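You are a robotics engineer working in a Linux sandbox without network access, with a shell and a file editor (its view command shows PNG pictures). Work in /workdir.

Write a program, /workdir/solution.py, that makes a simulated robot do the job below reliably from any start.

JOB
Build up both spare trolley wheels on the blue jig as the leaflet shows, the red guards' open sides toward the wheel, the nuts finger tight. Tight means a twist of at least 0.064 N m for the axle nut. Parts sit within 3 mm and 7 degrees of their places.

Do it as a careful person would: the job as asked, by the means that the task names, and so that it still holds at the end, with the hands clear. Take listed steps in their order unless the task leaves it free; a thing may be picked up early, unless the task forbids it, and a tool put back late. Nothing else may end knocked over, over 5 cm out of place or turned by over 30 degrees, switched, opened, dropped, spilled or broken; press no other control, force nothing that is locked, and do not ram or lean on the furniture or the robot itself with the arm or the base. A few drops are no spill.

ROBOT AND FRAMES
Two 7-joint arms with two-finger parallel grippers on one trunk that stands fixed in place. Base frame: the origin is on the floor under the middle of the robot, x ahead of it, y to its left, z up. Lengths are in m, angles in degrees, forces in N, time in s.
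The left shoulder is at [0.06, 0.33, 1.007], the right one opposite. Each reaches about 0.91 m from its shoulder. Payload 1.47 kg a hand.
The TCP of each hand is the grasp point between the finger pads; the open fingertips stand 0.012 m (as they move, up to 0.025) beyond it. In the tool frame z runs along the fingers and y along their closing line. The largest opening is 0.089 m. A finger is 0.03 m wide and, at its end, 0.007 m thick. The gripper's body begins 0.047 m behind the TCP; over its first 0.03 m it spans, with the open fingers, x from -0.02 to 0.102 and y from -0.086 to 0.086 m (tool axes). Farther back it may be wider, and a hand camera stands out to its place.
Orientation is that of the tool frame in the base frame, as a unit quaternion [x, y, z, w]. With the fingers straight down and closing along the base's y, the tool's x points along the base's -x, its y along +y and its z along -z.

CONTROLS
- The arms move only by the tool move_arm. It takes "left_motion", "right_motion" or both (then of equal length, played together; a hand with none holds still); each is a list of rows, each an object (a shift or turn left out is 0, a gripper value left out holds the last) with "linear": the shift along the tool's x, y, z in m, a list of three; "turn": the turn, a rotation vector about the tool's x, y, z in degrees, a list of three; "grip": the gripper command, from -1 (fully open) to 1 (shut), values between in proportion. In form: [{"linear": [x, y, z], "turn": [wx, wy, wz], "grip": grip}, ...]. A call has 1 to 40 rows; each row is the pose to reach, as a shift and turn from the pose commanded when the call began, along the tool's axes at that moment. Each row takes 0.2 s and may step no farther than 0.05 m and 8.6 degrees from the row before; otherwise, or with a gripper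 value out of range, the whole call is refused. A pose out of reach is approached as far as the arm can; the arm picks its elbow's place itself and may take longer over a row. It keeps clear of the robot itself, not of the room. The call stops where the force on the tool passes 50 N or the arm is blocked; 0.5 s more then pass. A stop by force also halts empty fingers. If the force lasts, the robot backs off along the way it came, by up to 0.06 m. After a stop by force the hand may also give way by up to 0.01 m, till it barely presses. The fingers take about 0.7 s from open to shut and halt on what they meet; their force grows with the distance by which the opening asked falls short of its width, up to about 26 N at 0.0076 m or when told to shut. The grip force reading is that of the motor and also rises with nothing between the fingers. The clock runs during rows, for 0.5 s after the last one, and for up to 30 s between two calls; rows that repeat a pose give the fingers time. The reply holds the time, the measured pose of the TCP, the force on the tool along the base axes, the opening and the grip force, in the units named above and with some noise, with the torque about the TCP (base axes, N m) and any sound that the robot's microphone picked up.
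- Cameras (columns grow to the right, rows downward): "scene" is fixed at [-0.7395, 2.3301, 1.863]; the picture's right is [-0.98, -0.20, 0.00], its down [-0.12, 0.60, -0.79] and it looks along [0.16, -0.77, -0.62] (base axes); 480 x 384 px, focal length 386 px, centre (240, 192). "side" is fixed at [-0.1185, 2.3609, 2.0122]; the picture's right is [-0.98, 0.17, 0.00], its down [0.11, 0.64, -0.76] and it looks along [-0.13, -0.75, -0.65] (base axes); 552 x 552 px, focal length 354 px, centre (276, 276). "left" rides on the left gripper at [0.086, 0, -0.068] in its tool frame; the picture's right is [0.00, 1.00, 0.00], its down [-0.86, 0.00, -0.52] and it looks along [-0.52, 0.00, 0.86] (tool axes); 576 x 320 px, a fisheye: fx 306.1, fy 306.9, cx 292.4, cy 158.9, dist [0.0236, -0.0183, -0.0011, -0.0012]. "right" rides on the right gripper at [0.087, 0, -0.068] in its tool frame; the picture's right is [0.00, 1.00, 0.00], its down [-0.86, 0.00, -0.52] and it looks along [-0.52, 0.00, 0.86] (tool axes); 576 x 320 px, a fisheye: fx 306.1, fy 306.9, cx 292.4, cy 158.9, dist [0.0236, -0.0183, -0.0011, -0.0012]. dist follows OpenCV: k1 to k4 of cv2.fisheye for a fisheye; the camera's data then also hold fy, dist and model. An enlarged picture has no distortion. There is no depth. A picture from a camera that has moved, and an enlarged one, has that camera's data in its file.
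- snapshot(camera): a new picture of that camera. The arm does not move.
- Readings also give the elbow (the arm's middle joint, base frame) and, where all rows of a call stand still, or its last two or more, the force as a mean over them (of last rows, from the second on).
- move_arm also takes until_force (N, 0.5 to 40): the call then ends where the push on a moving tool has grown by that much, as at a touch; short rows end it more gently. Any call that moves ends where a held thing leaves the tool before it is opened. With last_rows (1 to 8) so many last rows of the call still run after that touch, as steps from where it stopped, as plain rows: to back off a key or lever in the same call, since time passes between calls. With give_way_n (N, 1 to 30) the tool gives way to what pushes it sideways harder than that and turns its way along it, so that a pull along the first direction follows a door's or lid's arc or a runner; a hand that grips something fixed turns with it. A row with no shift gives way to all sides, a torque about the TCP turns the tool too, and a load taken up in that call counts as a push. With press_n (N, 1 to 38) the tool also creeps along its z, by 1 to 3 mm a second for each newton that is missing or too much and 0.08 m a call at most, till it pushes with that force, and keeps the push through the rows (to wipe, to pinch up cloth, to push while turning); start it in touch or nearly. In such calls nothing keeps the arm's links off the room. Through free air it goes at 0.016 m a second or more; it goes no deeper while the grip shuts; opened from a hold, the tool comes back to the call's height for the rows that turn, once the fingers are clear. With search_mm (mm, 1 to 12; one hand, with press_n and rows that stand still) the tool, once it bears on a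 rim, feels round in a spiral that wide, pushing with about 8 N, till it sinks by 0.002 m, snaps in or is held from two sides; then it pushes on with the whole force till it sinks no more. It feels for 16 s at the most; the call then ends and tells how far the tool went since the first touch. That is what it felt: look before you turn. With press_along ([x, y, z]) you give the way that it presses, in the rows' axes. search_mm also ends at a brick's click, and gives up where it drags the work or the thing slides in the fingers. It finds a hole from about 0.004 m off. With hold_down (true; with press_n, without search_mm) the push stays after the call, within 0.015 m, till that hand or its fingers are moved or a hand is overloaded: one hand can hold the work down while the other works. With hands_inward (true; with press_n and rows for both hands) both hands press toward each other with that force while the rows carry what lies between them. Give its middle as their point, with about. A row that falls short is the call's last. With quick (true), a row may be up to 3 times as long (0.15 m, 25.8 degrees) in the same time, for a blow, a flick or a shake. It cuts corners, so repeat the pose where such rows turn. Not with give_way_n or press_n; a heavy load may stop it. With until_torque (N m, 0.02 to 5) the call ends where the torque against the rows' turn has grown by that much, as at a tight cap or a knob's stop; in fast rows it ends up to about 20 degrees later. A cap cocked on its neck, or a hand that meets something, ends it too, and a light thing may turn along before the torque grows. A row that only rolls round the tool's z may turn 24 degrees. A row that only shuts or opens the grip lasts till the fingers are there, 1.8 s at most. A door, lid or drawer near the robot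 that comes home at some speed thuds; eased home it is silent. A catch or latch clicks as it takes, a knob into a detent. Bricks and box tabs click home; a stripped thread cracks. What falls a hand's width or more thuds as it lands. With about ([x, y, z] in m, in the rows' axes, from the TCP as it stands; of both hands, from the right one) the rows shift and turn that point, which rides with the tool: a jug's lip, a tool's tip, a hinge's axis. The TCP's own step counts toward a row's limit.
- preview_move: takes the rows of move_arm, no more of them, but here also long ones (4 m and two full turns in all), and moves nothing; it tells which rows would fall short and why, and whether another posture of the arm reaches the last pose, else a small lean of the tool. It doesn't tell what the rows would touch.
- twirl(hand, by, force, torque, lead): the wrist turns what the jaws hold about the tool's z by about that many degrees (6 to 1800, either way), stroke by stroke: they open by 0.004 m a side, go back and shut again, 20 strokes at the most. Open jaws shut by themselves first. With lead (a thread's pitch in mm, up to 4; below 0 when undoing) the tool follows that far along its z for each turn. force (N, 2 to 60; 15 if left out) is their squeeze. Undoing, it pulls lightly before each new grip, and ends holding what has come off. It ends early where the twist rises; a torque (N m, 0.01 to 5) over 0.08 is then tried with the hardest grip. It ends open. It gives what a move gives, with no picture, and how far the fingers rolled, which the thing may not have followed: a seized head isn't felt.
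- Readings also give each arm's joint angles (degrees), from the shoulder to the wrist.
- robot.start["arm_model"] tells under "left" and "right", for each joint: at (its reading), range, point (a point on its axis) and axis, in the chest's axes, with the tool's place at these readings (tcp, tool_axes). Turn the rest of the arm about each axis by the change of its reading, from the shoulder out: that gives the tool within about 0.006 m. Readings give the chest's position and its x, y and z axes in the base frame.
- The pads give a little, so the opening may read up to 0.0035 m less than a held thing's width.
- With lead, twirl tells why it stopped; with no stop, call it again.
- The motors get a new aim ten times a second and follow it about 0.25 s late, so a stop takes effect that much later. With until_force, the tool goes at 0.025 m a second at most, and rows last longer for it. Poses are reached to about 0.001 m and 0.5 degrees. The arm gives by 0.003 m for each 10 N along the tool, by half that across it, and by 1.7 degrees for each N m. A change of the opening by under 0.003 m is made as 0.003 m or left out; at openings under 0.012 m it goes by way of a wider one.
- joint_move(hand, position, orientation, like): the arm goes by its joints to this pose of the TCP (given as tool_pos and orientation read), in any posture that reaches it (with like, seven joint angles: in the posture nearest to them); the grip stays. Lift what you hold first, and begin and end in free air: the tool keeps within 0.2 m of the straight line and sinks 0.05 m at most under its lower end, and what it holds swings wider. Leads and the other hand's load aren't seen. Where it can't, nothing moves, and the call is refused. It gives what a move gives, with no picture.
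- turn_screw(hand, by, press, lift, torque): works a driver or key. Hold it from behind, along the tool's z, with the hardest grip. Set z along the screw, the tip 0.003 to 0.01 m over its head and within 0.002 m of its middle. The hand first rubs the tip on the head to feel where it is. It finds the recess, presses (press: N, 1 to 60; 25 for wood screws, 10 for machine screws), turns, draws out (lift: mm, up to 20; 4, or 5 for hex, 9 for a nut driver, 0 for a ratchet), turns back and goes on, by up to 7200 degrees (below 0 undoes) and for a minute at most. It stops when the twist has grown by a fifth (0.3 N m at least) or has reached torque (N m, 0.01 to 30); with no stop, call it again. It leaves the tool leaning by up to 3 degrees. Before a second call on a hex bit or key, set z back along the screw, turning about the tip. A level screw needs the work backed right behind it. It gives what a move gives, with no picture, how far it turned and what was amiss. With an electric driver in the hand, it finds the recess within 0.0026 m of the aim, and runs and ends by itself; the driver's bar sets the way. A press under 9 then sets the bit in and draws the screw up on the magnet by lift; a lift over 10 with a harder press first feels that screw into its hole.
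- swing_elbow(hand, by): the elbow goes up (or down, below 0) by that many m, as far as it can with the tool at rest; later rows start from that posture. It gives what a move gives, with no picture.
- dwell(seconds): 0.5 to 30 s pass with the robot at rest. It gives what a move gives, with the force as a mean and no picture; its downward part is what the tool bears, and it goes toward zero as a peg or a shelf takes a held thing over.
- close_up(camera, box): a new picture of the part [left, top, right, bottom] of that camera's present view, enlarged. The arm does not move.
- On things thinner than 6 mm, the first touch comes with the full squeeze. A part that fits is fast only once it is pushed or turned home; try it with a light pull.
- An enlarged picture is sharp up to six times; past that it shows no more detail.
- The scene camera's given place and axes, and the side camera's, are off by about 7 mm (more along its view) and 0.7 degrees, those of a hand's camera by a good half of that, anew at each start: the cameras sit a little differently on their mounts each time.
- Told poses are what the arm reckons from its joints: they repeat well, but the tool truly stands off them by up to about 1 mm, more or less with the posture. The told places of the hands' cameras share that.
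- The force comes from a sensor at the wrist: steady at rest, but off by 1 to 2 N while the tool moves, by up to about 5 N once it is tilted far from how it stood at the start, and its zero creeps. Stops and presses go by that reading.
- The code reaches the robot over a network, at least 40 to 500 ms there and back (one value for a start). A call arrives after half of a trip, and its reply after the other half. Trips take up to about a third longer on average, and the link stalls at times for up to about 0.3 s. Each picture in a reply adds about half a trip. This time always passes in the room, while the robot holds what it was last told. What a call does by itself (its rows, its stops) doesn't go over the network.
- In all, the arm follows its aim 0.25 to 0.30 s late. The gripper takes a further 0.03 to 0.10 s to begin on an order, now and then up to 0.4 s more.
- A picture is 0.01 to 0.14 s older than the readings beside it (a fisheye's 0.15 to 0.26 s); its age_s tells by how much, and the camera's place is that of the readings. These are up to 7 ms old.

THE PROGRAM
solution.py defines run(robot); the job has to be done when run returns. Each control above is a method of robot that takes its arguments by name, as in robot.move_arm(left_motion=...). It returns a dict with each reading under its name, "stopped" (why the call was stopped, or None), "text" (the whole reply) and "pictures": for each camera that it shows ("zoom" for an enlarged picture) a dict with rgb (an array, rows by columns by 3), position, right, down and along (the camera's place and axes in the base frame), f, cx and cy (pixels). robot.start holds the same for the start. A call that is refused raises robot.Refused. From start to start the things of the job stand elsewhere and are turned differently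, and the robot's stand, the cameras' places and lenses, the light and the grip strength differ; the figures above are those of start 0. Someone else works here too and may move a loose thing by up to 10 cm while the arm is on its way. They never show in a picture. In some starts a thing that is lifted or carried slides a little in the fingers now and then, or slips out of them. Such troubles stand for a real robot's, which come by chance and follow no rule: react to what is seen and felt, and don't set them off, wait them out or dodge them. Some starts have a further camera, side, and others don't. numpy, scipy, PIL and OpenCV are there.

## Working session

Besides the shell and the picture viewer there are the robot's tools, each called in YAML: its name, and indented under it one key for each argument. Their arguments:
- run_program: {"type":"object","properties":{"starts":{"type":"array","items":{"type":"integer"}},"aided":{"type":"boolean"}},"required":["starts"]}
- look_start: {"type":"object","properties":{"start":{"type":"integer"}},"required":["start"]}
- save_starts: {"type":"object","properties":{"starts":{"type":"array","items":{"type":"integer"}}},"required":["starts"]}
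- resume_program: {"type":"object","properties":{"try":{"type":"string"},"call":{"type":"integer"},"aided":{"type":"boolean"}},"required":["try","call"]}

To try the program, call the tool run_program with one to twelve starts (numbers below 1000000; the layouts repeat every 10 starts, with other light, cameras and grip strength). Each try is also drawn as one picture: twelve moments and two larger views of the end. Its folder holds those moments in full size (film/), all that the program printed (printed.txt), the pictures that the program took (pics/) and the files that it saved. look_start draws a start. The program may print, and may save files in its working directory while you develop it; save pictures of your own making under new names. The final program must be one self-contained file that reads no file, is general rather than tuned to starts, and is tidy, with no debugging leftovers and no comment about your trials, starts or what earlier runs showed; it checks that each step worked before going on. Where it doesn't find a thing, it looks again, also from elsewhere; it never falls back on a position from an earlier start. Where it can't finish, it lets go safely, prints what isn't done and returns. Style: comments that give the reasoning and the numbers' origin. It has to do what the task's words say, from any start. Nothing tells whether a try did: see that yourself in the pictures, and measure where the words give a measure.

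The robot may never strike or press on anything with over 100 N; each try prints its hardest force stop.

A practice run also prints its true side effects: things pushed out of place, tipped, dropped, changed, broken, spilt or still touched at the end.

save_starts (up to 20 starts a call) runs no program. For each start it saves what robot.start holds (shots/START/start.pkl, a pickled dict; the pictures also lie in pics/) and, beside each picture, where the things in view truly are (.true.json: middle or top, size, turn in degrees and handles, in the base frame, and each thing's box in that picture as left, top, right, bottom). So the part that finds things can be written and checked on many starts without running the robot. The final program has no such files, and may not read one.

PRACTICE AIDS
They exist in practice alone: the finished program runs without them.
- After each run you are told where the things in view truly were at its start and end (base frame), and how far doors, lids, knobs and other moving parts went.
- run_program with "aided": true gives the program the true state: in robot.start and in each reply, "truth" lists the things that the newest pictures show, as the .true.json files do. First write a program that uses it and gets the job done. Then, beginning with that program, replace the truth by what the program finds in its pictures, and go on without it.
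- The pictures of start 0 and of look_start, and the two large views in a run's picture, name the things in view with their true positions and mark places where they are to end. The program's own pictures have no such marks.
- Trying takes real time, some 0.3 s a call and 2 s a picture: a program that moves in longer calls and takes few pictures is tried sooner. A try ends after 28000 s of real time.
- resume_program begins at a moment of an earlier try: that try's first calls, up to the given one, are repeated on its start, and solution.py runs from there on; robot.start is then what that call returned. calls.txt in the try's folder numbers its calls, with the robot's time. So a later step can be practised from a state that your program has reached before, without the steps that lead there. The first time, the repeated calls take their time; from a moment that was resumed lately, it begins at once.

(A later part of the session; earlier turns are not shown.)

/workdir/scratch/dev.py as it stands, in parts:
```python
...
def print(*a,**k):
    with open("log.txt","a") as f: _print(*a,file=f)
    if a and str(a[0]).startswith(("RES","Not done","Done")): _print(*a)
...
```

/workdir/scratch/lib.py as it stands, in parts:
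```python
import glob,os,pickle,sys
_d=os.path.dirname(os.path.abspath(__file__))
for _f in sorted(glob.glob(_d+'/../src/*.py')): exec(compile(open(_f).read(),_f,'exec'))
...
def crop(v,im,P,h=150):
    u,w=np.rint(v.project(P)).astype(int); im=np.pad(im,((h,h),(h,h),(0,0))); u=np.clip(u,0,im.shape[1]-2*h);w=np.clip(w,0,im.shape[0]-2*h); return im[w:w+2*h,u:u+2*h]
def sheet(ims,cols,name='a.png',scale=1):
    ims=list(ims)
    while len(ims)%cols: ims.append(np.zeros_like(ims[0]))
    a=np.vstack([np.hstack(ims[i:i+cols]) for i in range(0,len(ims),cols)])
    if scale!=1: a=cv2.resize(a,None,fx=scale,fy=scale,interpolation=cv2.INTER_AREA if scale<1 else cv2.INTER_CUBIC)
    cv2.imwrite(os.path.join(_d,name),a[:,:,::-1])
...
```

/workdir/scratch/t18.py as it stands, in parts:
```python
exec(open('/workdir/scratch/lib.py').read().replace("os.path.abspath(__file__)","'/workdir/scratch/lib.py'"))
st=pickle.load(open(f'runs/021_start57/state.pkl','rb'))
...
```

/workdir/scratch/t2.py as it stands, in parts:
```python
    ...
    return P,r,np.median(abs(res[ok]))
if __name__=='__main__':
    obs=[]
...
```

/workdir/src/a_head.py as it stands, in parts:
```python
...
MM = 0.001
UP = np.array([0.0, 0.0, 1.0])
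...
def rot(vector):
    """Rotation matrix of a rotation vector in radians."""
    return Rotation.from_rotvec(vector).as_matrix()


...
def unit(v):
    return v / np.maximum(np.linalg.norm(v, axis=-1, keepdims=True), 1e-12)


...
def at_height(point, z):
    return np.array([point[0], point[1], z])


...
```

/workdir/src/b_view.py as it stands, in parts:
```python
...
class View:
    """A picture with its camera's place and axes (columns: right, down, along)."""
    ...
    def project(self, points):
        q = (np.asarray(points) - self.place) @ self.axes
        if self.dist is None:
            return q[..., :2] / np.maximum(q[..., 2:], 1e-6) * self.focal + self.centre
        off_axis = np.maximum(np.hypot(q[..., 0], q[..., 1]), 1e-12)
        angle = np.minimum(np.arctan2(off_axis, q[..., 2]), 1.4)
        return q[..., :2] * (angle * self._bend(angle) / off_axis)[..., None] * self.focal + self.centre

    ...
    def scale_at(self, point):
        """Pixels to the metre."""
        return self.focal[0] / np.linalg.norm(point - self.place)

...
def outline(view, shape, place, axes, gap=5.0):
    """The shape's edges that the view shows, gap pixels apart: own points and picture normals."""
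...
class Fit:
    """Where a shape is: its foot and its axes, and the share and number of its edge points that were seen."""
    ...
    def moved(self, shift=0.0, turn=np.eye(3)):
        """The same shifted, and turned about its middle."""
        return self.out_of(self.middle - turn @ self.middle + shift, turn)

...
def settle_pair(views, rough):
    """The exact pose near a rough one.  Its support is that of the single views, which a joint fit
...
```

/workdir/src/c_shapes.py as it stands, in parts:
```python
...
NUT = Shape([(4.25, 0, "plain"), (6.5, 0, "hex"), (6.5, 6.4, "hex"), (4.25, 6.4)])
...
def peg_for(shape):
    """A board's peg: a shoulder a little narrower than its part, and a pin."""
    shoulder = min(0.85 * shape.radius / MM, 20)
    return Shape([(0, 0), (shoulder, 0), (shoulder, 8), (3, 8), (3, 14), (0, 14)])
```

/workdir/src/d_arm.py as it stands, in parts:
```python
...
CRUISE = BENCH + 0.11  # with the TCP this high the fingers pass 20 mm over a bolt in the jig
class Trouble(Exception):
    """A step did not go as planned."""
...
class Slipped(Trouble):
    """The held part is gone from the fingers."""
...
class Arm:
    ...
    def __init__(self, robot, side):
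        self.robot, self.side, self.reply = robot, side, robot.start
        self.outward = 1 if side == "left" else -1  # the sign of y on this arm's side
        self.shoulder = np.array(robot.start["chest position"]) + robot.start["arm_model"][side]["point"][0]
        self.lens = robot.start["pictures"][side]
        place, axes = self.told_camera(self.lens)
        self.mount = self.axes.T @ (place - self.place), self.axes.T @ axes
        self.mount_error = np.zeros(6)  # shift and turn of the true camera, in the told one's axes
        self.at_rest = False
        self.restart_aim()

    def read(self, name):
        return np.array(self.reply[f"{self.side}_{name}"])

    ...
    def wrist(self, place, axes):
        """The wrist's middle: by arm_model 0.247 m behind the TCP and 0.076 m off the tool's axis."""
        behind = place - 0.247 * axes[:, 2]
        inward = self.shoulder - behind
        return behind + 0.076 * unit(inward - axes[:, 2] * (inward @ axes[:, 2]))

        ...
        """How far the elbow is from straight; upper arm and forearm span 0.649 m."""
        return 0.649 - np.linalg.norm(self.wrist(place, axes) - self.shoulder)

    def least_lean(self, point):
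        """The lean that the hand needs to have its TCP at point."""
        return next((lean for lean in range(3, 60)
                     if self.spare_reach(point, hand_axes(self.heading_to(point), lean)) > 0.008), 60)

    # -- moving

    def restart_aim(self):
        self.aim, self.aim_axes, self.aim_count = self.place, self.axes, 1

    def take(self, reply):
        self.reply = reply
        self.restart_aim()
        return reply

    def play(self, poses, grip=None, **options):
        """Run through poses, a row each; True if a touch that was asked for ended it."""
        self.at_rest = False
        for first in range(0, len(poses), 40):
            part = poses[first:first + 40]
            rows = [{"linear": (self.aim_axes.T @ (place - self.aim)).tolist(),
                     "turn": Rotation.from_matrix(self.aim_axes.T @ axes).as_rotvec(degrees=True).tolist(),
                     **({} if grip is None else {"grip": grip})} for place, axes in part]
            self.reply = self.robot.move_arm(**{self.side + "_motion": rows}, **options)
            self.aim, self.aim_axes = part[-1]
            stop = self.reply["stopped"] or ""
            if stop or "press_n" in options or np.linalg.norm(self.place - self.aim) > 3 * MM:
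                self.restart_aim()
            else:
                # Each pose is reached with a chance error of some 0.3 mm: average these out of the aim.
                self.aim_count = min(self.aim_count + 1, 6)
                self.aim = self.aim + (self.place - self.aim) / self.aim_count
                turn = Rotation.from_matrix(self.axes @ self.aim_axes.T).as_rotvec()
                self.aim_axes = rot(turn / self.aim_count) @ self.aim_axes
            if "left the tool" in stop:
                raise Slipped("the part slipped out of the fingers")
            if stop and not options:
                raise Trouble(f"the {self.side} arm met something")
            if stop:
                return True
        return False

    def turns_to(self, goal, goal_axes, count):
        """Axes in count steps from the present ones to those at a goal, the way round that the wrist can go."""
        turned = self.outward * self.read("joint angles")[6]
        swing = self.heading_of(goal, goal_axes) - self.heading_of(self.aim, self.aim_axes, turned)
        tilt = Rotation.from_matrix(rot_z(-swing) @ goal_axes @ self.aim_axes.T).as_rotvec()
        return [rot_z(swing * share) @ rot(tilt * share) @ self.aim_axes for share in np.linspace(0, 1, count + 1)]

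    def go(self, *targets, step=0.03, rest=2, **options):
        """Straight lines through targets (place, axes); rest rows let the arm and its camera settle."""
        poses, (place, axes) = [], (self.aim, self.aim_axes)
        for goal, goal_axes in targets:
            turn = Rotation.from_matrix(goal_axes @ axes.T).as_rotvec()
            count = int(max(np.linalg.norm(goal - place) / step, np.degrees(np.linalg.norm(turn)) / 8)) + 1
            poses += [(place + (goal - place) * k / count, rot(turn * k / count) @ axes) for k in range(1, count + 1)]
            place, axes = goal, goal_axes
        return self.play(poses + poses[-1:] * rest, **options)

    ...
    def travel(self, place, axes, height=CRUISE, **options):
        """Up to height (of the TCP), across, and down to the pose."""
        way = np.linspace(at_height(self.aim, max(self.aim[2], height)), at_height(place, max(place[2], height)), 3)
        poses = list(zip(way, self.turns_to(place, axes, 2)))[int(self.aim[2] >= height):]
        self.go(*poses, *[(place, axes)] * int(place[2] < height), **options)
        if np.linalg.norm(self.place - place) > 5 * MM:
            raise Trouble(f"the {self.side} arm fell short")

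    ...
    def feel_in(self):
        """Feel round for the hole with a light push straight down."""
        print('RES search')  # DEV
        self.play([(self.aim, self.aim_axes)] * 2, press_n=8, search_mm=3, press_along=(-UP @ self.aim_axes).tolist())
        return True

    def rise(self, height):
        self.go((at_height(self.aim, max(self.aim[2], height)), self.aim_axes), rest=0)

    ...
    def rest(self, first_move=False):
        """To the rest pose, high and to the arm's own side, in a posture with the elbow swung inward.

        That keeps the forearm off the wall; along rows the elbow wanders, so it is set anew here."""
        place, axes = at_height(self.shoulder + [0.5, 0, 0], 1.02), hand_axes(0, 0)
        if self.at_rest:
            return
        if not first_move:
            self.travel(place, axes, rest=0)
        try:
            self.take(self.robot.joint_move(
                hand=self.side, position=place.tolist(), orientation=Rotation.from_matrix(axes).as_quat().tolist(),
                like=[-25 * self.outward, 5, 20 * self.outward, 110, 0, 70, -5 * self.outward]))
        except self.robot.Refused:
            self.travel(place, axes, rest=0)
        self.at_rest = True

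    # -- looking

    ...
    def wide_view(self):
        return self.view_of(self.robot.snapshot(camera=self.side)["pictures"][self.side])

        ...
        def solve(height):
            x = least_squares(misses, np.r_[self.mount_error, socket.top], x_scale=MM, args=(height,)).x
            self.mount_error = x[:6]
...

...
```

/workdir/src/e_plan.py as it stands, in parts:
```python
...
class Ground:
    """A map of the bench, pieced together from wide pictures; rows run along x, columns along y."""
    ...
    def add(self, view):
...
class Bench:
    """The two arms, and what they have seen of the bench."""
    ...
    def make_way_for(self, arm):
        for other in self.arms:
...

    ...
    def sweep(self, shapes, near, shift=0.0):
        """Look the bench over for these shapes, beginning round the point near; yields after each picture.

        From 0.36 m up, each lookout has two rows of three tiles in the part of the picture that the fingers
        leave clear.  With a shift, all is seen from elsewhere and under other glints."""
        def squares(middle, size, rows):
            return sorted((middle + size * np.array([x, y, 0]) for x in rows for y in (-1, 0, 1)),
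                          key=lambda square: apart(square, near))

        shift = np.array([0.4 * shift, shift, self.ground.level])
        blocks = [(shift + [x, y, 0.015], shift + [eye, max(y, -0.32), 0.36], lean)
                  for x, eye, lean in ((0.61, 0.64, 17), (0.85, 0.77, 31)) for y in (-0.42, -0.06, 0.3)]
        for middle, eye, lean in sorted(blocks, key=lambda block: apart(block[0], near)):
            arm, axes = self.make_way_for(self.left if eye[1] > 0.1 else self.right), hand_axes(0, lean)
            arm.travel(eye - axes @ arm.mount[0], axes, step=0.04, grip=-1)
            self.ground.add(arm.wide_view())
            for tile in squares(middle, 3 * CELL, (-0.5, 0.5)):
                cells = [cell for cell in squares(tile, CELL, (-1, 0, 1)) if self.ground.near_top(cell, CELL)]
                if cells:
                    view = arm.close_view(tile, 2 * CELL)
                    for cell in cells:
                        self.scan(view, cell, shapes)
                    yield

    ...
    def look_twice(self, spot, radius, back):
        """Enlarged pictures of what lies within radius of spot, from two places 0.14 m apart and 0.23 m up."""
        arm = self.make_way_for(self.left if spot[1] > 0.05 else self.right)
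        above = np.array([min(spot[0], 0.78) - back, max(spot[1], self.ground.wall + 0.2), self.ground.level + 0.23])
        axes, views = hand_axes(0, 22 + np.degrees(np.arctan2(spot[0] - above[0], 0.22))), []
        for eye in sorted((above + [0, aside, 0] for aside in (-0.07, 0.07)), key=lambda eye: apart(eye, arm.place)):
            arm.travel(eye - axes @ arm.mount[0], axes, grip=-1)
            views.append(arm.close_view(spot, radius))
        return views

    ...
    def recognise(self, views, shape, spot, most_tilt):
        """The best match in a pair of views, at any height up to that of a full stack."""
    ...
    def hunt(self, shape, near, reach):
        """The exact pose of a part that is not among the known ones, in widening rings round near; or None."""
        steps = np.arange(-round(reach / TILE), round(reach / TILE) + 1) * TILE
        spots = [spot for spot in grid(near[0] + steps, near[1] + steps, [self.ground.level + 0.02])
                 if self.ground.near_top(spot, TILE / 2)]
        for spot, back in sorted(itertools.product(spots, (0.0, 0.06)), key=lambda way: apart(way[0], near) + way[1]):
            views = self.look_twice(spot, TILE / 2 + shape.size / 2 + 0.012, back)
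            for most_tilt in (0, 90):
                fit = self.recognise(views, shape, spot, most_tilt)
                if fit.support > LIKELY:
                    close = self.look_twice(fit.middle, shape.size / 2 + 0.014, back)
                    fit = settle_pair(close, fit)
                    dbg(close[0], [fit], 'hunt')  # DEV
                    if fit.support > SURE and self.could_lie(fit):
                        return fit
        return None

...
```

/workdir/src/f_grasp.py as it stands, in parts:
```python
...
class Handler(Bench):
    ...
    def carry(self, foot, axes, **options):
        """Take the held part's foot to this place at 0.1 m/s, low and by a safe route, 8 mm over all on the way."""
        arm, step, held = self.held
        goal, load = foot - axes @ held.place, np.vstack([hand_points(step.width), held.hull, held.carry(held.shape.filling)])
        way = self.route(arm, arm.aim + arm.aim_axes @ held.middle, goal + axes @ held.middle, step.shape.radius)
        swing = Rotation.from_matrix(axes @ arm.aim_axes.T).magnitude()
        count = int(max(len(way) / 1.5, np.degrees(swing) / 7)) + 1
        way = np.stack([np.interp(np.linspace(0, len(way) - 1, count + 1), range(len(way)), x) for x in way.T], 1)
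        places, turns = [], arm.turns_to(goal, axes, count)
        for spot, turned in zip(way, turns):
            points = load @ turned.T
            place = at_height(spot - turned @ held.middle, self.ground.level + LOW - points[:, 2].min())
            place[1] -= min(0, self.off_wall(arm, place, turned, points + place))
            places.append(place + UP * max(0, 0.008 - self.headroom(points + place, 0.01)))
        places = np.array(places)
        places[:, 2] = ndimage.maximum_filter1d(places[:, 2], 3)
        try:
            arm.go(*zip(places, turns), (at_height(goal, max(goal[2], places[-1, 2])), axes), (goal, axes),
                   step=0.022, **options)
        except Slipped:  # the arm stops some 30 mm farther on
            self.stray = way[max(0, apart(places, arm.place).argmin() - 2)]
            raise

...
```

```bash
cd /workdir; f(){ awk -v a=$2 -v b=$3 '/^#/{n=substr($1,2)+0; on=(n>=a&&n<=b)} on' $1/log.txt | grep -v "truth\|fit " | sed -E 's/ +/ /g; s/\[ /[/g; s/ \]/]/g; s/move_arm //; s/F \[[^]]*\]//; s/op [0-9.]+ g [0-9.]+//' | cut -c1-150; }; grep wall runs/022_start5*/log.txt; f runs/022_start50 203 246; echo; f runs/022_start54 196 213
```

```text
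runs/022_start50/log.txt:wall -0.506 level 0.7391944139278325
runs/022_start50/log.txt:      truth pink box inner wall [0.675 0.472 0.741] tilt 0 yaw None
runs/022_start50/log.txt:      truth pink box wall top [0.675 0.499 0.741] tilt 0 yaw None
runs/022_start54/log.txt:wall -0.604 level 0.7391886961414341
#203 t460 right [0.5334, 0.0211, 0.8616]   J [108 49 -67 122 48 17 15] E-0.092 
 plan right turn -0 lean -0 awk 0; end lean -0 jig [0. 0. 27.6]
#205 t464 right [0.5607, -0.3305, 1.0201]   J [71 20 -82 102 20 76 -15] E-0.246 
#206 t466 joint_move right [0.5602, -0.3303, 1.0203]   J [23 5 -24 103 2 73 -1] E-0.322 
#207 t469 right [0.6598, -0.272, 0.8281]   J [19 35 -17 93 12 54 -7] E-0.276 
#209 t472 right [0.6935, -0.2694, 0.8049]   J [17 44 -15 83 13 55 -7] E-0.274 
 plan right turn -0 lean 0 awk 0; end lean -0 jig [0. 0. 27.6]
#211 t475 right [0.6933, -0.2699, 0.7977]   J [17 44 -15 83 13 54 -7] E-0.274 
#212 t477 right {'until_force': 6} [0.6934, -0.2697, 0.7856]   J [16 45 -15 83 13 53 -7] E-0.274 
#213 t478 right [0.6935, -0.2697, 0.7857]   J [16 45 -15 83 13 53 -7] E-0.274 
#214 t480 right {'until_force': 15} [0.6933, -0.2701, 0.8001]   J [17 44 -15 83 13 55 -7] E-0.275 
#215 t484 right [0.738, -0.3127, 0.8051]   J [57 77 -65 82 11 45 86] E-0.113 
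#216 t486 right [0.7377, -0.3128, 0.8053]   J [57 78 -65 82 11 45 86] E-0.113 
#217 t488 right [0.7372, -0.3125, 0.8986]   J [59 69 -70 83 8 50 81] E-0.116 
#218 t491 right [0.6905, -0.3757, 0.8731]   J [8 25 -13 109 16 25 -16] E-0.318 
#220 t494 right [0.6898, -0.2357, 0.8733]   J [25 26 -17 108 7 25 5] E-0.271 
RES spacer lie high [745. -330. 792.] ([0.667, -0.378, 0.756], 90, -139.0)
#223 t496 right [0.6047, -0.2356, 0.8727]   J [31 12 -21 128 0 19 12] E-0.289 
#225 t499 right [0.6042, -0.3754, 0.8724]   J [13 11 -18 130 14 18 -16] E-0.321 
#227 t501 right [0.6125, -0.3757, 0.8727]   J [13 12 -18 128 15 19 -17] E-0.320 
#229 t504 right [0.6121, -0.2356, 0.873]   J [34 14 -23 126 2 19 10] E-0.283 
#231 t506 right [0.6064, -0.2359, 0.8613]   J [45 16 -36 139 -7 -8 22] E-0.265 
RES LEANT 233 ['the right forearm leant on something, up to 16 N']
#233 t509 right [0.6065, -0.3761, 0.8617]   J [-23 13 12 139 -27 -10 16] E-0.365 the right forearm leant on something, up to 16 N
#235 t512 right [0.5798, -0.3756, 0.8616]   J [-25 10 13 145 -27 -12 16] E-0.361 
#237 t515 right [0.5799, -0.2354, 0.8618]   J [57 13 -40 144 20 -10 -1] E-0.259 
 plan right turn -16 lean 1 awk 3; end lean 1 jig [-0. 0. 27.]
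RES LEANT 239 ['the right forearm leant on something, up to 32 N', 'stops so far: 1', 'stopped in row 8 (right hand): the arm was blocked; the command
#239 t518 right [0.5602, -0.3271, 1.0145]   J [110 -10 -104 106 -11 70 8] E-0.373 the right forearm leant on something, up to 32 N stops so far: 1 sto
RES trouble nut the right arm met something 239
RES LEANT 240 ['the right forearm leant on something, up to 7 N', 'stops so far: 1']
#240 t519 right [0.5602, -0.3272, 1.0147]   J [110 -10 -104 106 -11 70 8] E-0.373 the right forearm leant on something, up to 7 N stops so far: 1
 plan right turn -0 lean 0 awk 0; end lean -0 jig [0. 0. 27.6]
RES LEANT 241 ['the right forearm leant on something, up to 48 N', 'hardest press of base, trunk or arm so far: 47 N', 'stops so far: 2', 'stopped in 
#241 t521 right [0.5605, -0.3271, 1.0209]   J [116 -8 -111 105 -8 71 6] E-0.362 the right forearm leant on something, up to 48 N hardest press of base
RES trouble spacer the right arm met something 241
#242 t522 right [0.5605, -0.3271, 1.0208]   J [116 -8 -111 105 -8 71 6] E-0.361 hardest press of base, trunk or arm so far: 47 N stops so far: 2
 plan right turn -0 lean -0 awk 0; end lean -0 jig [0. 0. 27.2]
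RES LEANT 243 ['the right forearm leant on something, up to 6 N', 'hardest press of base, trunk or arm so far: 47 N', 'stops so far: 2']
#243 t524 right [0.5603, -0.3291, 1.0202]   J [117 -10 -112 103 -10 73 8] E-0.372 the right forearm leant on something, up to 6 N hardest press of bas
RES LEANT 244 ['the right forearm leant on something, up to 7 N', 'hardest press of base, trunk or arm so far: 47 N', 'stops so far: 2']
#244 t526 joint_move right [0.5608, -0.33, 1.0202]   J [25 5 -26 103 2 73 -2] E-0.320 the right forearm leant on something, up to 7 N hardest press of
#245 t529 right [0.5928, -0.2319, 0.8293]   J [24 24 -14 110 8 47 -5] E-0.276 hardest press of base, trunk or arm so far: 47 N stops so far: 2

#197 t445 right [0.6648, -0.3332, 0.8617]   J [10 21 -4 125 46 -4 -40] E-0.306 
#199 t448 right [0.6642, -0.4732, 0.862]   J [-20 23 11 119 53 3 -64] E-0.375 
 plan right turn -1 lean -0 awk 0; end lean 0 jig [0. 0. 27.6]
#201 t451 right [0.5601, -0.33, 1.0193]   J [14 4 -14 103 1 72 -1] E-0.325 
#202 t453 joint_move right [0.5604, -0.3298, 1.0203]   J [14 4 -14 103 1 73 -1] E-0.325 
#203 t456 right [0.5607, -0.324, 0.8225]   J [12 18 -12 120 5 42 -3] E-0.311 
#205 t459 right [0.5978, -0.3239, 0.8049]   J [11 26 -11 112 7 43 -4] E-0.307 
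 plan right turn -1 lean -0 awk 0; end lean 0 jig [0. 0. 27.6]
#207 t461 right [0.5979, -0.3239, 0.7977]   J [11 26 -11 112 7 42 -4] E-0.307 
#208 t463 right {'until_force': 6} [0.5984, -0.323, 0.7861]   J [10 28 -10 112 8 41 -5] E-0.306 
#209 t464 right [0.5983, -0.3235, 0.786]   J [10 28 -10 112 8 41 -5] E-0.306 
#210 t466 right {'until_force': 15} [0.5979, -0.3234, 0.8]   J [11 26 -11 112 7 42 -4] E-0.307 
RES LEANT 211 ['the right forearm leant on something, up to 87 N', 'hardest press of base, trunk or arm so far: 52 N', 'stops so far: 1', 'stopped in 
#211 t470 right [0.5997, -0.4188, 0.8054]   J [-63 37 61 134 49 -19 -82] E-0.487 the right forearm leant on something, up to 87 N hardest press of bas
RES trouble spacer the right arm met something 211
RES LEANT 212 ['the right forearm leant on something, up to 15 N', 'hardest press of base, trunk or arm so far: 52 N', 'stops so far: 1']
#212 t476 right [0.56, -0.1186, 0.7902]   J [27 28 -5 111 3 41 -2] E-0.250 the right forearm leant on something, up to 15 N hardest press of base, tru
#213 t481 right {'until_force': 4} [0.5602, -0.1186, 0.7681]   J [27 30 -4 111 4 39 -3] E-0.246 hardest press of base, trunk or arm so far: 52 N stops
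```

```bash
cd /workdir; sed -n 205,212p runs/022_start54/calls.txt | cut -c1-300; python3 - <<'E'
import pickle
s=pickle.load(open('/workdir/shots/0/start.pkl','rb'))
m=s['arm_model']['right']
for k,v in m.items(): print(k,v)
print(s['right_elbow'],s['right_joint angles'],s['right_tool_pos'])
E
```

```text
205 458.6 s move_arm
206 458.8 s close_up
207 461.1 s move_arm
208 462.9 s move_arm
209 464.5 s move_arm
210 465.8 s move_arm
211 469.5 s move_arm
212 475.5 s move_arm
at [50.71, -13.0, -35.66, 119.8, -7.94, 71.03, -161.62]
range [[-175.0, 175.0], [-116.0, 118.0], [-175.0, 175.0], [-3.0, 181.0], [-175.0, 175.0], [-95.0, 178.0], [-175.0, 175.0]]
point [[0.06, -0.33, 0.0], [0.06, -0.33, 0.0], [0.0183, -0.381, 0.2855], [0.0683, -0.3682, 0.2951], [0.4027, -0.2685, 0.2561], [0.4027, -0.2685, 0.2561], [0.4747, -0.2445, 0.1591]]
axis [[0.0, 0.0, 1.0], [-0.774, 0.6332, 0.0], [-0.1425, -0.1741, 0.9744], [-0.2692, 0.9541, 0.1312], [0.8973, 0.2979, -0.3257], [-0.3149, 0.9491, 0.0006], [-0.0009, 0.0004, -1.0]]
slides [False, False, False, False, False, False, False]
tcp [0.4746, -0.2445, 0.0093]
tool_axes [[-1.0, 0.0004, 0.0009], [0.0004, 1.0, 0.0004], [-0.0009, 0.0004, -1.0]]
[0.0677, -0.3678, 1.302] [50.7, -13.0, -35.7, 119.8, -7.9, 71.0, -161.6] [0.4747, -0.2446, 1.0163]
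```

```bash
cd /workdir; cat > scratch/t19.py <<'E'
exec(open('/workdir/scratch/lib.py').read().replace("os.path.abspath(__file__)","'/workdir/scratch/lib.py'"))
s=pickle.load(open('/workdir/shots/0/start.pkl','rb')); m=s['arm_model']['right']; chest=np.array(s['chest position'])
def fk(q):
    R,t=np.eye(3),chest.copy(); P,A=[],[]
    for p,a,d in zip(np.array(m['point']),unit(np.array(m['axis'])),np.radians(q-np.array(m['at']))):
        P.append(R@p+t); A.append(R@a); r=rot(a*d); R,t=R@r,t+R@(p-r@p)
    tcp=R@m['tcp']+t; P,A=np.array(P),np.array(A)
    return tcp,R@np.array(m['tool_axes']).T,P[3],np.hstack([np.cross(A,tcp-P),A]).T
def follow(q,p1,R1,n=12,W=np.ones(7),lam=1e-4):
    p0,R0=fk(q)[:2]; w=Rotation.from_matrix(R1@R0.T).as_rotvec()
    for k in range(1,n+1):
        for _ in range(2):
            p,R,e,J=fk(q); err=np.r_[p0+(p1-p0)*k/n-p,Rotation.from_matrix(rot(w*k/n)@R0@R.T).as_rotvec()]
            q=q+np.degrees(W*(J.T@np.linalg.solve((J*W)@J.T+lam*np.eye(6),err)))
    return q
if __name__=='__main__':
  rows=[]
  for run in ('022_start50','022_start54'):
    prev=None
    for l in open(f'runs/{run}/log.txt'):
        g=re.match(r'#(\d+) t\d+ (\w+) right.*J \[([^\]]*)\] E(\S+)',l)
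        if g:
            q=np.array(g[3].split(),float)
            if prev is not None and g[2]=='move_arm' and abs(q-prev).max()>8: rows.append((run[-2:],g[1],prev,q))
            prev=q
  errs=[]
  for r,n,a,b in rows:
    p,R,e,_=fk(b); q=follow(a,p,R); d=(fk(q)[2]-e)[1]; errs.append(d)
    if abs(d)>0.012 or n in('211','233','239','215'): print(r,n,a.astype(int),b.astype(int),q.round().astype(int),'%.3f err %.3f'%(e[1],d))
  print(len(errs),np.percentile(np.abs(errs),[50,90,99]))
E
python3 scratch/t19.py
```

```text
50 181 [ 13  45 -17  82  14  54  12] [  9  37  13 139 -10 -50  -8] [-13  44  39 139   2 -49 -31] -0.284 err -0.064
50 184 [  4  18  17 143 -14 -36   0] [104  29 -79 133  42  26  -4] [103  26 -78 134  36  24   0] -0.171 err -0.013
50 215 [ 17  44 -15  83  13  55  -7] [ 57  77 -65  82  11  45  86] [ 56  74 -62  82   5  45  89] -0.112 err -0.006
50 233 [ 45  16 -36 139  -7  -8  22] [-23  13  12 139 -27 -10  16] [-23  13  11 139 -29 -10  18] -0.365 err -0.000
50 239 [ 57  13 -40 144  20 -10  -1] [ 110  -10 -104  106  -11   70    8] [ 109  -11 -102  106  -12   70    9] -0.372 err -0.004
54 143 [ -7  67 -18  48  22  47 -10] [ -3  50   6 133  16 -80  -4] [-21  54  25 132  13 -83 -20] -0.338 err -0.065
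54 146 [ -3  34   8 141  19 -71  -6] [ 64  17 -60 131  34  21 -21] [ 71  23 -68 130  45  25 -29] -0.250 err 0.029
54 211 [ 11  26 -11 112   7  42  -4] [-63  37  61 134  49 -19 -82] [-61  34  57 136  37 -18 -69] -0.484 err 0.009
54 212 [-63  37  61 134  49 -19 -82] [ 27  28  -5 111   3  41  -2] [ 42  30 -21 111  15  42 -10] -0.251 err 0.032
54 215 [ 27  30  -4 111   4  39  -3] [ 27  22  -5 109   2  49  -2] [ 27  22  -5 109   2  49  -2] -0.262 err 0.001
54 346 [  3   6 -12 136  16  18 -23] [-53  11  52 146  29 -11 -36] [-14   9  18 134  93  -4 -93] -0.375 err 0.038
54 354 [-49   7  24 147 -61 -15  38] [-71  18  80 102 -18  76  14] [ -21   49   58   51 -220  -96  201] -0.407 err 0.031
261 [0.00093455 0.00380862 0.0344877 ]
```

```bash
cd /workdir; python3 - <<'E'
p='/workdir/src/d_arm.py'; s=open(p).read()
s=s.replace('''        self.shoulder = np.array(robot.start["chest position"]) + robot.start["arm_model"][side]["point"][0]
''','''        self.chest, self.model = np.array(robot.start["chest position"]), robot.start["arm_model"][side]
        self.shoulder = self.chest + self.model["point"][0]
        self.wall = 0.0  # the y of the wall on the right; taken to be near until it is seen
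''')
s=s.replace('''    # -- moving
''','''    def posture(self, joints):
        """By arm_model, at these joint angles: the TCP, the tool's axes, the elbow and the Jacobian."""
        turn, shift, points, hinges = np.eye(3), self.chest, [], []
        for point, hinge, angle in zip(self.model["point"], unit(np.array(self.model["axis"])), joints - self.model["at"]):
            points.append(turn @ point + shift)
            hinges.append(turn @ hinge)
            turn = turn @ rot(hinge * np.radians(angle))
            shift = points[-1] - turn @ point
        tcp = turn @ self.model["tcp"] + shift
        jacobian = np.hstack([np.cross(hinges, tcp - points), hinges]).T
        return tcp, turn @ np.transpose(self.model["tool_axes"]), points[3], jacobian

    def follow(self, joints, poses):
        """The joint angles at each of these poses: the arm's readings show that it changes them the least it can."""
        for place, axes in poses:
            for _ in range(3):
                tcp, now, _, jacobian = self.posture(joints)
                miss = np.r_[place - tcp, Rotation.from_matrix(axes @ now.T).as_rotvec()]
                joints = joints + np.degrees(jacobian.T @ np.linalg.solve(jacobian @ jacobian.T + 1e-4 * np.eye(6), miss))
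            yield joints

    # -- moving

    def tuck_elbow(self, poses):
        """Swing the elbow inward first, if along these poses it would come near the wall.

        The forearm touches the wall when the elbow is 0.145 m from it.  In steps of 20 degrees of the
        joints, the tool stays within some 3 mm."""
        steps, limit = [self.read("joint angles")], min(self.wall + 0.165, self.shoulder[1] - 0.005)
        while self.outward < 0 and min(self.posture(joints)[2][1] for joints in self.follow(steps[-1], poses)) < limit:
            if len(steps) > 8:
                raise Trouble("the elbow would meet the wall")
            idle = np.linalg.svd(self.posture(steps[-1])[3])[2][-1]  # the change of the joints that moves no tool
            swung = max(steps[-1] + 20 * idle, steps[-1] - 20 * idle, key=lambda joints: self.posture(joints)[2][1])
            steps += self.follow(swung, [(self.aim, self.aim_axes)])
        for joints in steps[1:]:
            self.joint_move(self.aim, self.aim_axes, joints)
        if len(steps) > 1: print('RES tuck', len(steps) - 1, self.robot.n)  # DEV

    def joint_move(self, place, axes, like):
        try:
            self.reply = self.robot.joint_move(hand=self.side, position=place.tolist(), like=list(map(float, like)),
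                                               orientation=Rotation.from_matrix(axes).as_quat().tolist())
        except self.robot.Refused as refusal:
            raise Trouble(f"the {self.side} arm can't take that posture") from refusal
        self.aim, self.aim_axes = place, axes
        self.mind_stop()

    def mind_stop(self, expected=False):
        """Whether the last call was stopped; raises unless that was by a touch that was asked for."""
        stop = self.reply["stopped"] or ""
        if stop or np.linalg.norm(self.place - self.aim) > 3 * MM:
            self.restart_aim()
        if "left the tool" in stop:
            raise Slipped("it slipped out of the fingers")
        if stop and not expected:
            raise Trouble(f"the {self.side} arm met something")
        return bool(stop)
''')
a=s.index('            stop = self.reply["stopped"] or ""\n            if stop or "press_n"'); b=s.index('    def turns_to')
s=s[:a]+'''            if self.mind_stop(expected=bool(options)):
                return True
            # Each pose is reached with a chance error of some 0.3 mm: average these out of the aim.
            self.aim_count = min(self.aim_count + 1, 6)
            self.aim = self.aim + (self.place - self.aim) / self.aim_count
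            turn = Rotation.from_matrix(self.axes @ self.aim_axes.T).as_rotvec()
            self.aim_axes = rot(turn / self.aim_count) @ self.aim_axes
        return False

'''+s[b:]
s=s.replace('''    def go(self, *targets, step=0.03, rest=2, **options):''','''    def go(self, *targets, step=0.03, rest=2, far=False, **options):''')
s=s.replace('''        return self.play(poses + poses[-1:] * rest, **options)''','''        if far:
            self.tuck_elbow(poses)
        return self.play(poses + poses[-1:] * rest, **options)''')
s=s.replace("self.go(*poses, *[(place, axes)] * int(place[2] < height), **options)","self.go(*poses, *[(place, axes)] * int(place[2] < height), far=True, **options)")
s=s.replace('''press_along=(-UP @ self.aim_axes).tolist())
''','''press_along=(-UP @ self.aim_axes).tolist())
        self.restart_aim()
''')
a=s.index('        if not first_move:'); b=s.index('        self.at_rest = True\n\n    # -- looking')
s=s[:a]+'''        if not first_move:
            self.rise(CRUISE)
            with contextlib.suppress(Trouble):
                self.travel(place, axes, rest=0)
        self.joint_move(place, axes, np.array([-25, 5, 20, 110, 0, 70, -5]) * self.outward ** np.arange(1, 8))
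'''+s[b:]
s=s.replace('''        self.go((at_height(self.aim, max(self.aim[2], height)), self.aim_axes), rest=0)''','''        if self.aim[2] < height - 2 * MM:
            self.go((at_height(self.aim, height), self.aim_axes), rest=0)''')
open(p,'w').write(s)
p='/workdir/src/f_grasp.py'; s=open(p).read()
s=s.replace("                   step=0.022, **options)","                   step=0.022, far=True, **options)")
open(p,'w').write(s)
p='/workdir/src/e_plan.py'; s=open(p).read()
s=s.replace('''            self.ground.add(arm.wide_view())
''','''            self.ground.add(arm.wide_view())
            self.right.wall = self.ground.wall
''')
a=s.index('        arm = self.make_way_for(self.left if spot[1] > 0.05'); b=s.index('        axes, views = hand_axes')
s=s[:a]+'''        arm = self.make_way_for(self.left if spot[1] > 0 else self.right)
        # The hand leans more the farther out it looks: near the robot, a lean would straighten the wrist.
        above = np.array([0.36 + spot[0] / 2 - back, max(spot[1], self.ground.wall + 0.2), self.ground.level + 0.23])
'''+s[b:]
s=s.replace("itertools.product(spots, (0.0, 0.06))","itertools.product(spots, (0.0, 0.04))")
open(p,'w').write(s)
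E
cat > scratch/hl.py <<'E'
exec(open('/workdir/scratch/lib.py').read().replace("os.path.abspath(__file__)","'/workdir/scratch/lib.py'"))
import time
def dbg(*a,**k): pass
def unpack(d): return View(dict(rgb=cv2.imdecode(d['png'],1),f=d['f'][0],fy=d['f'][1],cx=d['c'][0],cy=d['c'][1]),d['place'],d['axes'],d['blind'])
def samples(runs):
    for run in runs:
        g=Ground(); g.__dict__.update(pickle.load(open(f'/workdir/runs/{run}/ground.pkl','rb')))
        for i,rec in enumerate(pickle.load(open(f'/workdir/runs/{run}/data.pkl','rb'))):
            b=Bench.__new__(Bench); b.ground=g; g.level=rec['level']; b.mistaken=[]
            k=[(Fit(globals()[n] if n else peg_for(NUT),p,a),l) for n,p,a,l in rec['known']]
            b.loose=[f for f,l in k if l]; b.fixed=[f for f,l in k if not l]
            yield run[-2:]+'.%d'%i,b,globals()[rec['shape']],rec
def show(views,fit,name,size=220):
    out=[]
    for v in views:
        h=int(v.scale_at(fit.middle)*fit.shape.size*0.8)
        im=cv2.resize(crop(v,v.rgb,fit.middle,h),(size,size),interpolation=cv2.INTER_AREA if 2*h>size else cv2.INTER_CUBIC)
        p,n=outline(v,fit.shape,fit.place,fit.axes,max(2*h/size*6,1))
        for u,w in np.rint((v.project(fit.carry(p))-np.rint(v.project(fit.middle))+h+0.5)*size/2/h-0.5).astype(int).clip(0,size-1): im[w,u]=(0,255,0)
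        cv2.putText(im,name,(2,12),0,0.4,(255,255,0),1); out.append(im)
    return out
E
cat > scratch/t20.py <<'E'
exec(open('/workdir/scratch/hl.py').read())
ims=[]
for name,b,shape,rec in samples(sys.argv[2:]):
    t=rec['truth']; c=np.array(t['centre']); line='%s %-10s tilt %3d:'%(name,rec['shape'],t['tilt']); t0=time.time()
    for k in (0,2):
        _,spot,vs=rec['pairs'][k]; views=[unpack(v) for v in vs]; close=[unpack(v) for v in rec['pairs'][k+1][2]]
        for most in (0,90):
            f=b.recognise(views,shape,spot,most)
            line+=' [%d] e%4.1f t%2.0f s%.2f'%(most,np.linalg.norm(f.middle-c)*1000,f.tilt,f.support)
        g=settle_pair(close,f); line+=' => e%4.1f t%2.0f s%.2f |'%(np.linalg.norm(g.middle-c)*1000,g.tilt,g.support)
        if k==0: ims+=show(close,g if np.linalg.norm(g.middle-c)<0.015 else g.moved(c-g.middle),name+' %.2f'%g.support)
    print(line,'%.0fs'%(time.time()-t0),flush=True)
sheet(ims,6,sys.argv[1])
E
(python3 scratch/t20.py a.png 022_start50 > scratch/o1.txt 2>&1 &  python3 scratch/t20.py b.png 022_start54 > scratch/o2.txt 2>&1; wait); cat scratch/o1.txt scratch/o2.txt
```

```text
50.0 BOLT       tilt  94: [0] e22.3 t10 s0.29 [90] e 0.9 t95 s0.48 => e 4.9 t102 s0.32 | [0] e24.0 t17 s0.26 [90] e 1.9 t92 s0.41 => e 1.9 t100 s0.35 | 22s
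50.1 BOLT       tilt  94: [0] e17.0 t18 s0.19 [90] e 7.4 t63 s0.27 => e 6.0 t44 s0.19 | [0] e29.8 t19 s0.22 [90] e32.0 t 0 s0.00 => e25.8 t 9 s0.15 | 21s
50.2 NUT        tilt  90: [0] e 7.8 t12 s0.25 [90] e 1.2 t90 s0.76 => e 1.1 t90 s0.83 | [0] e 1.6 t17 s0.31 [90] e 1.1 t90 s0.75 => e 1.0 t90 s0.86 | 48s
50.3 SPACER     tilt  90: [0] e 9.0 t21 s0.25 [90] e 1.0 t90 s0.54 => e 0.2 t90 s0.61 | [0] e 1.4 t15 s0.25 [90] e 1.1 t91 s0.56 => e 0.6 t91 s0.59 | 25s
50.4 BEARING    tilt  52: [0] e 2.7 t17 s0.42 [90] e 0.9 t52 s0.67 => e 0.7 t52 s0.68 | [0] e 3.6 t19 s0.38 [90] e 0.5 t52 s0.68 => e 1.2 t52 s0.68 | 55s
50.5 BEARING    tilt   0: [0] e 1.0 t 1 s0.61 [90] e74.4 t95 s0.70 => e74.4 t95 s0.70 | [0] e 1.0 t 1 s0.68 [90] e82.5 t83 s0.77 => e82.5 t83 s0.77 | 46s
50.6 GUARD_UP   tilt  19: [0] e 0.7 t20 s0.87 [90] e 0.7 t20 s0.87 => e 0.8 t20 s0.84 | [0] e 0.3 t20 s0.85 [90] e 0.3 t20 s0.85 => e 0.3 t20 s0.83 | 62s
50.7 GUARD_DOWN tilt 166: [0] e 1.7 t14 s0.79 [90] e 1.7 t14 s0.79 => e 1.5 t14 s0.88 | [0] e 1.0 t14 s0.79 [90] e 0.9 t15 s0.73 => e 1.5 t15 s0.83 | 35s
50.8 WHEEL      tilt  15: [0] e 1.7 t16 s0.71 [90] e 1.7 t16 s0.69 => e 1.8 t16 s0.66 | [0] e 1.6 t16 s0.71 [90] e 1.6 t16 s0.71 => e 1.9 t16 s0.69 | 89s
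54.0 BOLT       tilt  94: [0] e56.4 t14 s0.16 [90] e 3.3 t99 s0.40 => e 2.2 t96 s0.48 | [0] e22.8 t17 s0.17 [90] e 5.9 t87 s0.26 => e 6.1 t82 s0.27 | 21s
54.1 BOLT       tilt  90: [0] e17.9 t14 s0.23 [90] e 3.5 t91 s0.44 => e 3.1 t89 s0.39 | [0] e74.0 t12 s0.22 [90] e18.1 t70 s0.21 => e16.9 t63 s0.21 | 21s
54.2 NUT        tilt  90: [0] e 3.5 t15 s0.27 [90] e 1.4 t93 s0.68 => e 1.8 t90 s0.74 | [0] e 3.5 t14 s0.25 [90] e 1.1 t89 s0.68 => e 1.2 t90 s0.66 | 43s
54.3 NUT        tilt   0: [0] e 1.3 t 2 s0.76 [90] e 1.3 t 2 s0.76 => e 1.4 t 4 s0.62 | [0] e 1.9 t 1 s0.76 [90] e 1.9 t 1 s0.76 => e 1.9 t 3 s0.78 | 52s
54.4 SPACER     tilt   0: [0] e 1.4 t 1 s0.59 [90] e 1.4 t 1 s0.59 => e 1.3 t 0 s0.85 | [0] e 1.2 t 1 s0.70 [90] e 1.1 t 1 s0.69 => e 1.2 t 0 s0.78 | 37s
54.5 BEARING    tilt 180: [0] e 1.5 t 2 s0.63 [90] e 1.6 t 2 s0.60 => e 1.7 t 1 s0.76 | [0] e 1.6 t 4 s0.59 [90] e 1.6 t 4 s0.59 => e 1.6 t 1 s0.72 | 71s
54.6 BEARING    tilt   0: [0] e 1.5 t 5 s0.54 [90] e 1.5 t 5 s0.54 => e 1.6 t 0 s0.74 | [0] e 1.9 t 1 s0.59 [90] e65.2 t69 s0.61 => e65.2 t69 s0.61 | 59s
54.7 BEARING    tilt   0: [0] e 1.9 t 5 s0.59 [90] e 1.9 t 5 s0.59 => e 1.6 t 0 s0.78 | [0] e 1.9 t 1 s0.61 [90] e 1.9 t 2 s0.61 => e 1.9 t 1 s0.74 | 65s
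54.8 GUARD_UP   tilt  15: [0] e 1.0 t15 s0.77 [90] e 1.0 t15 s0.77 => e 1.2 t15 s0.77 | [0] e 0.5 t16 s0.80 [90] e 0.5 t16 s0.80 => e 1.0 t16 s0.79 | 47s
54.9 GUARD_DOWN tilt 159: [0] e 1.5 t20 s0.71 [90] e 1.5 t20 s0.71 => e 1.2 t21 s0.83 | [0] e 1.4 t20 s0.67 [90] e 1.4 t20 s0.68 => e 1.2 t20 s0.74 | 24s
54.10 WHEEL      tilt  15: [0] e 1.2 t14 s0.67 [90] e 1.2 t14 s0.67 => e 1.2 t14 s0.65 | [0] e 1.5 t15 s0.66 [90] e 1.5 t15 s0.67 => e 1.7 t14 s0.66 | 50s
```

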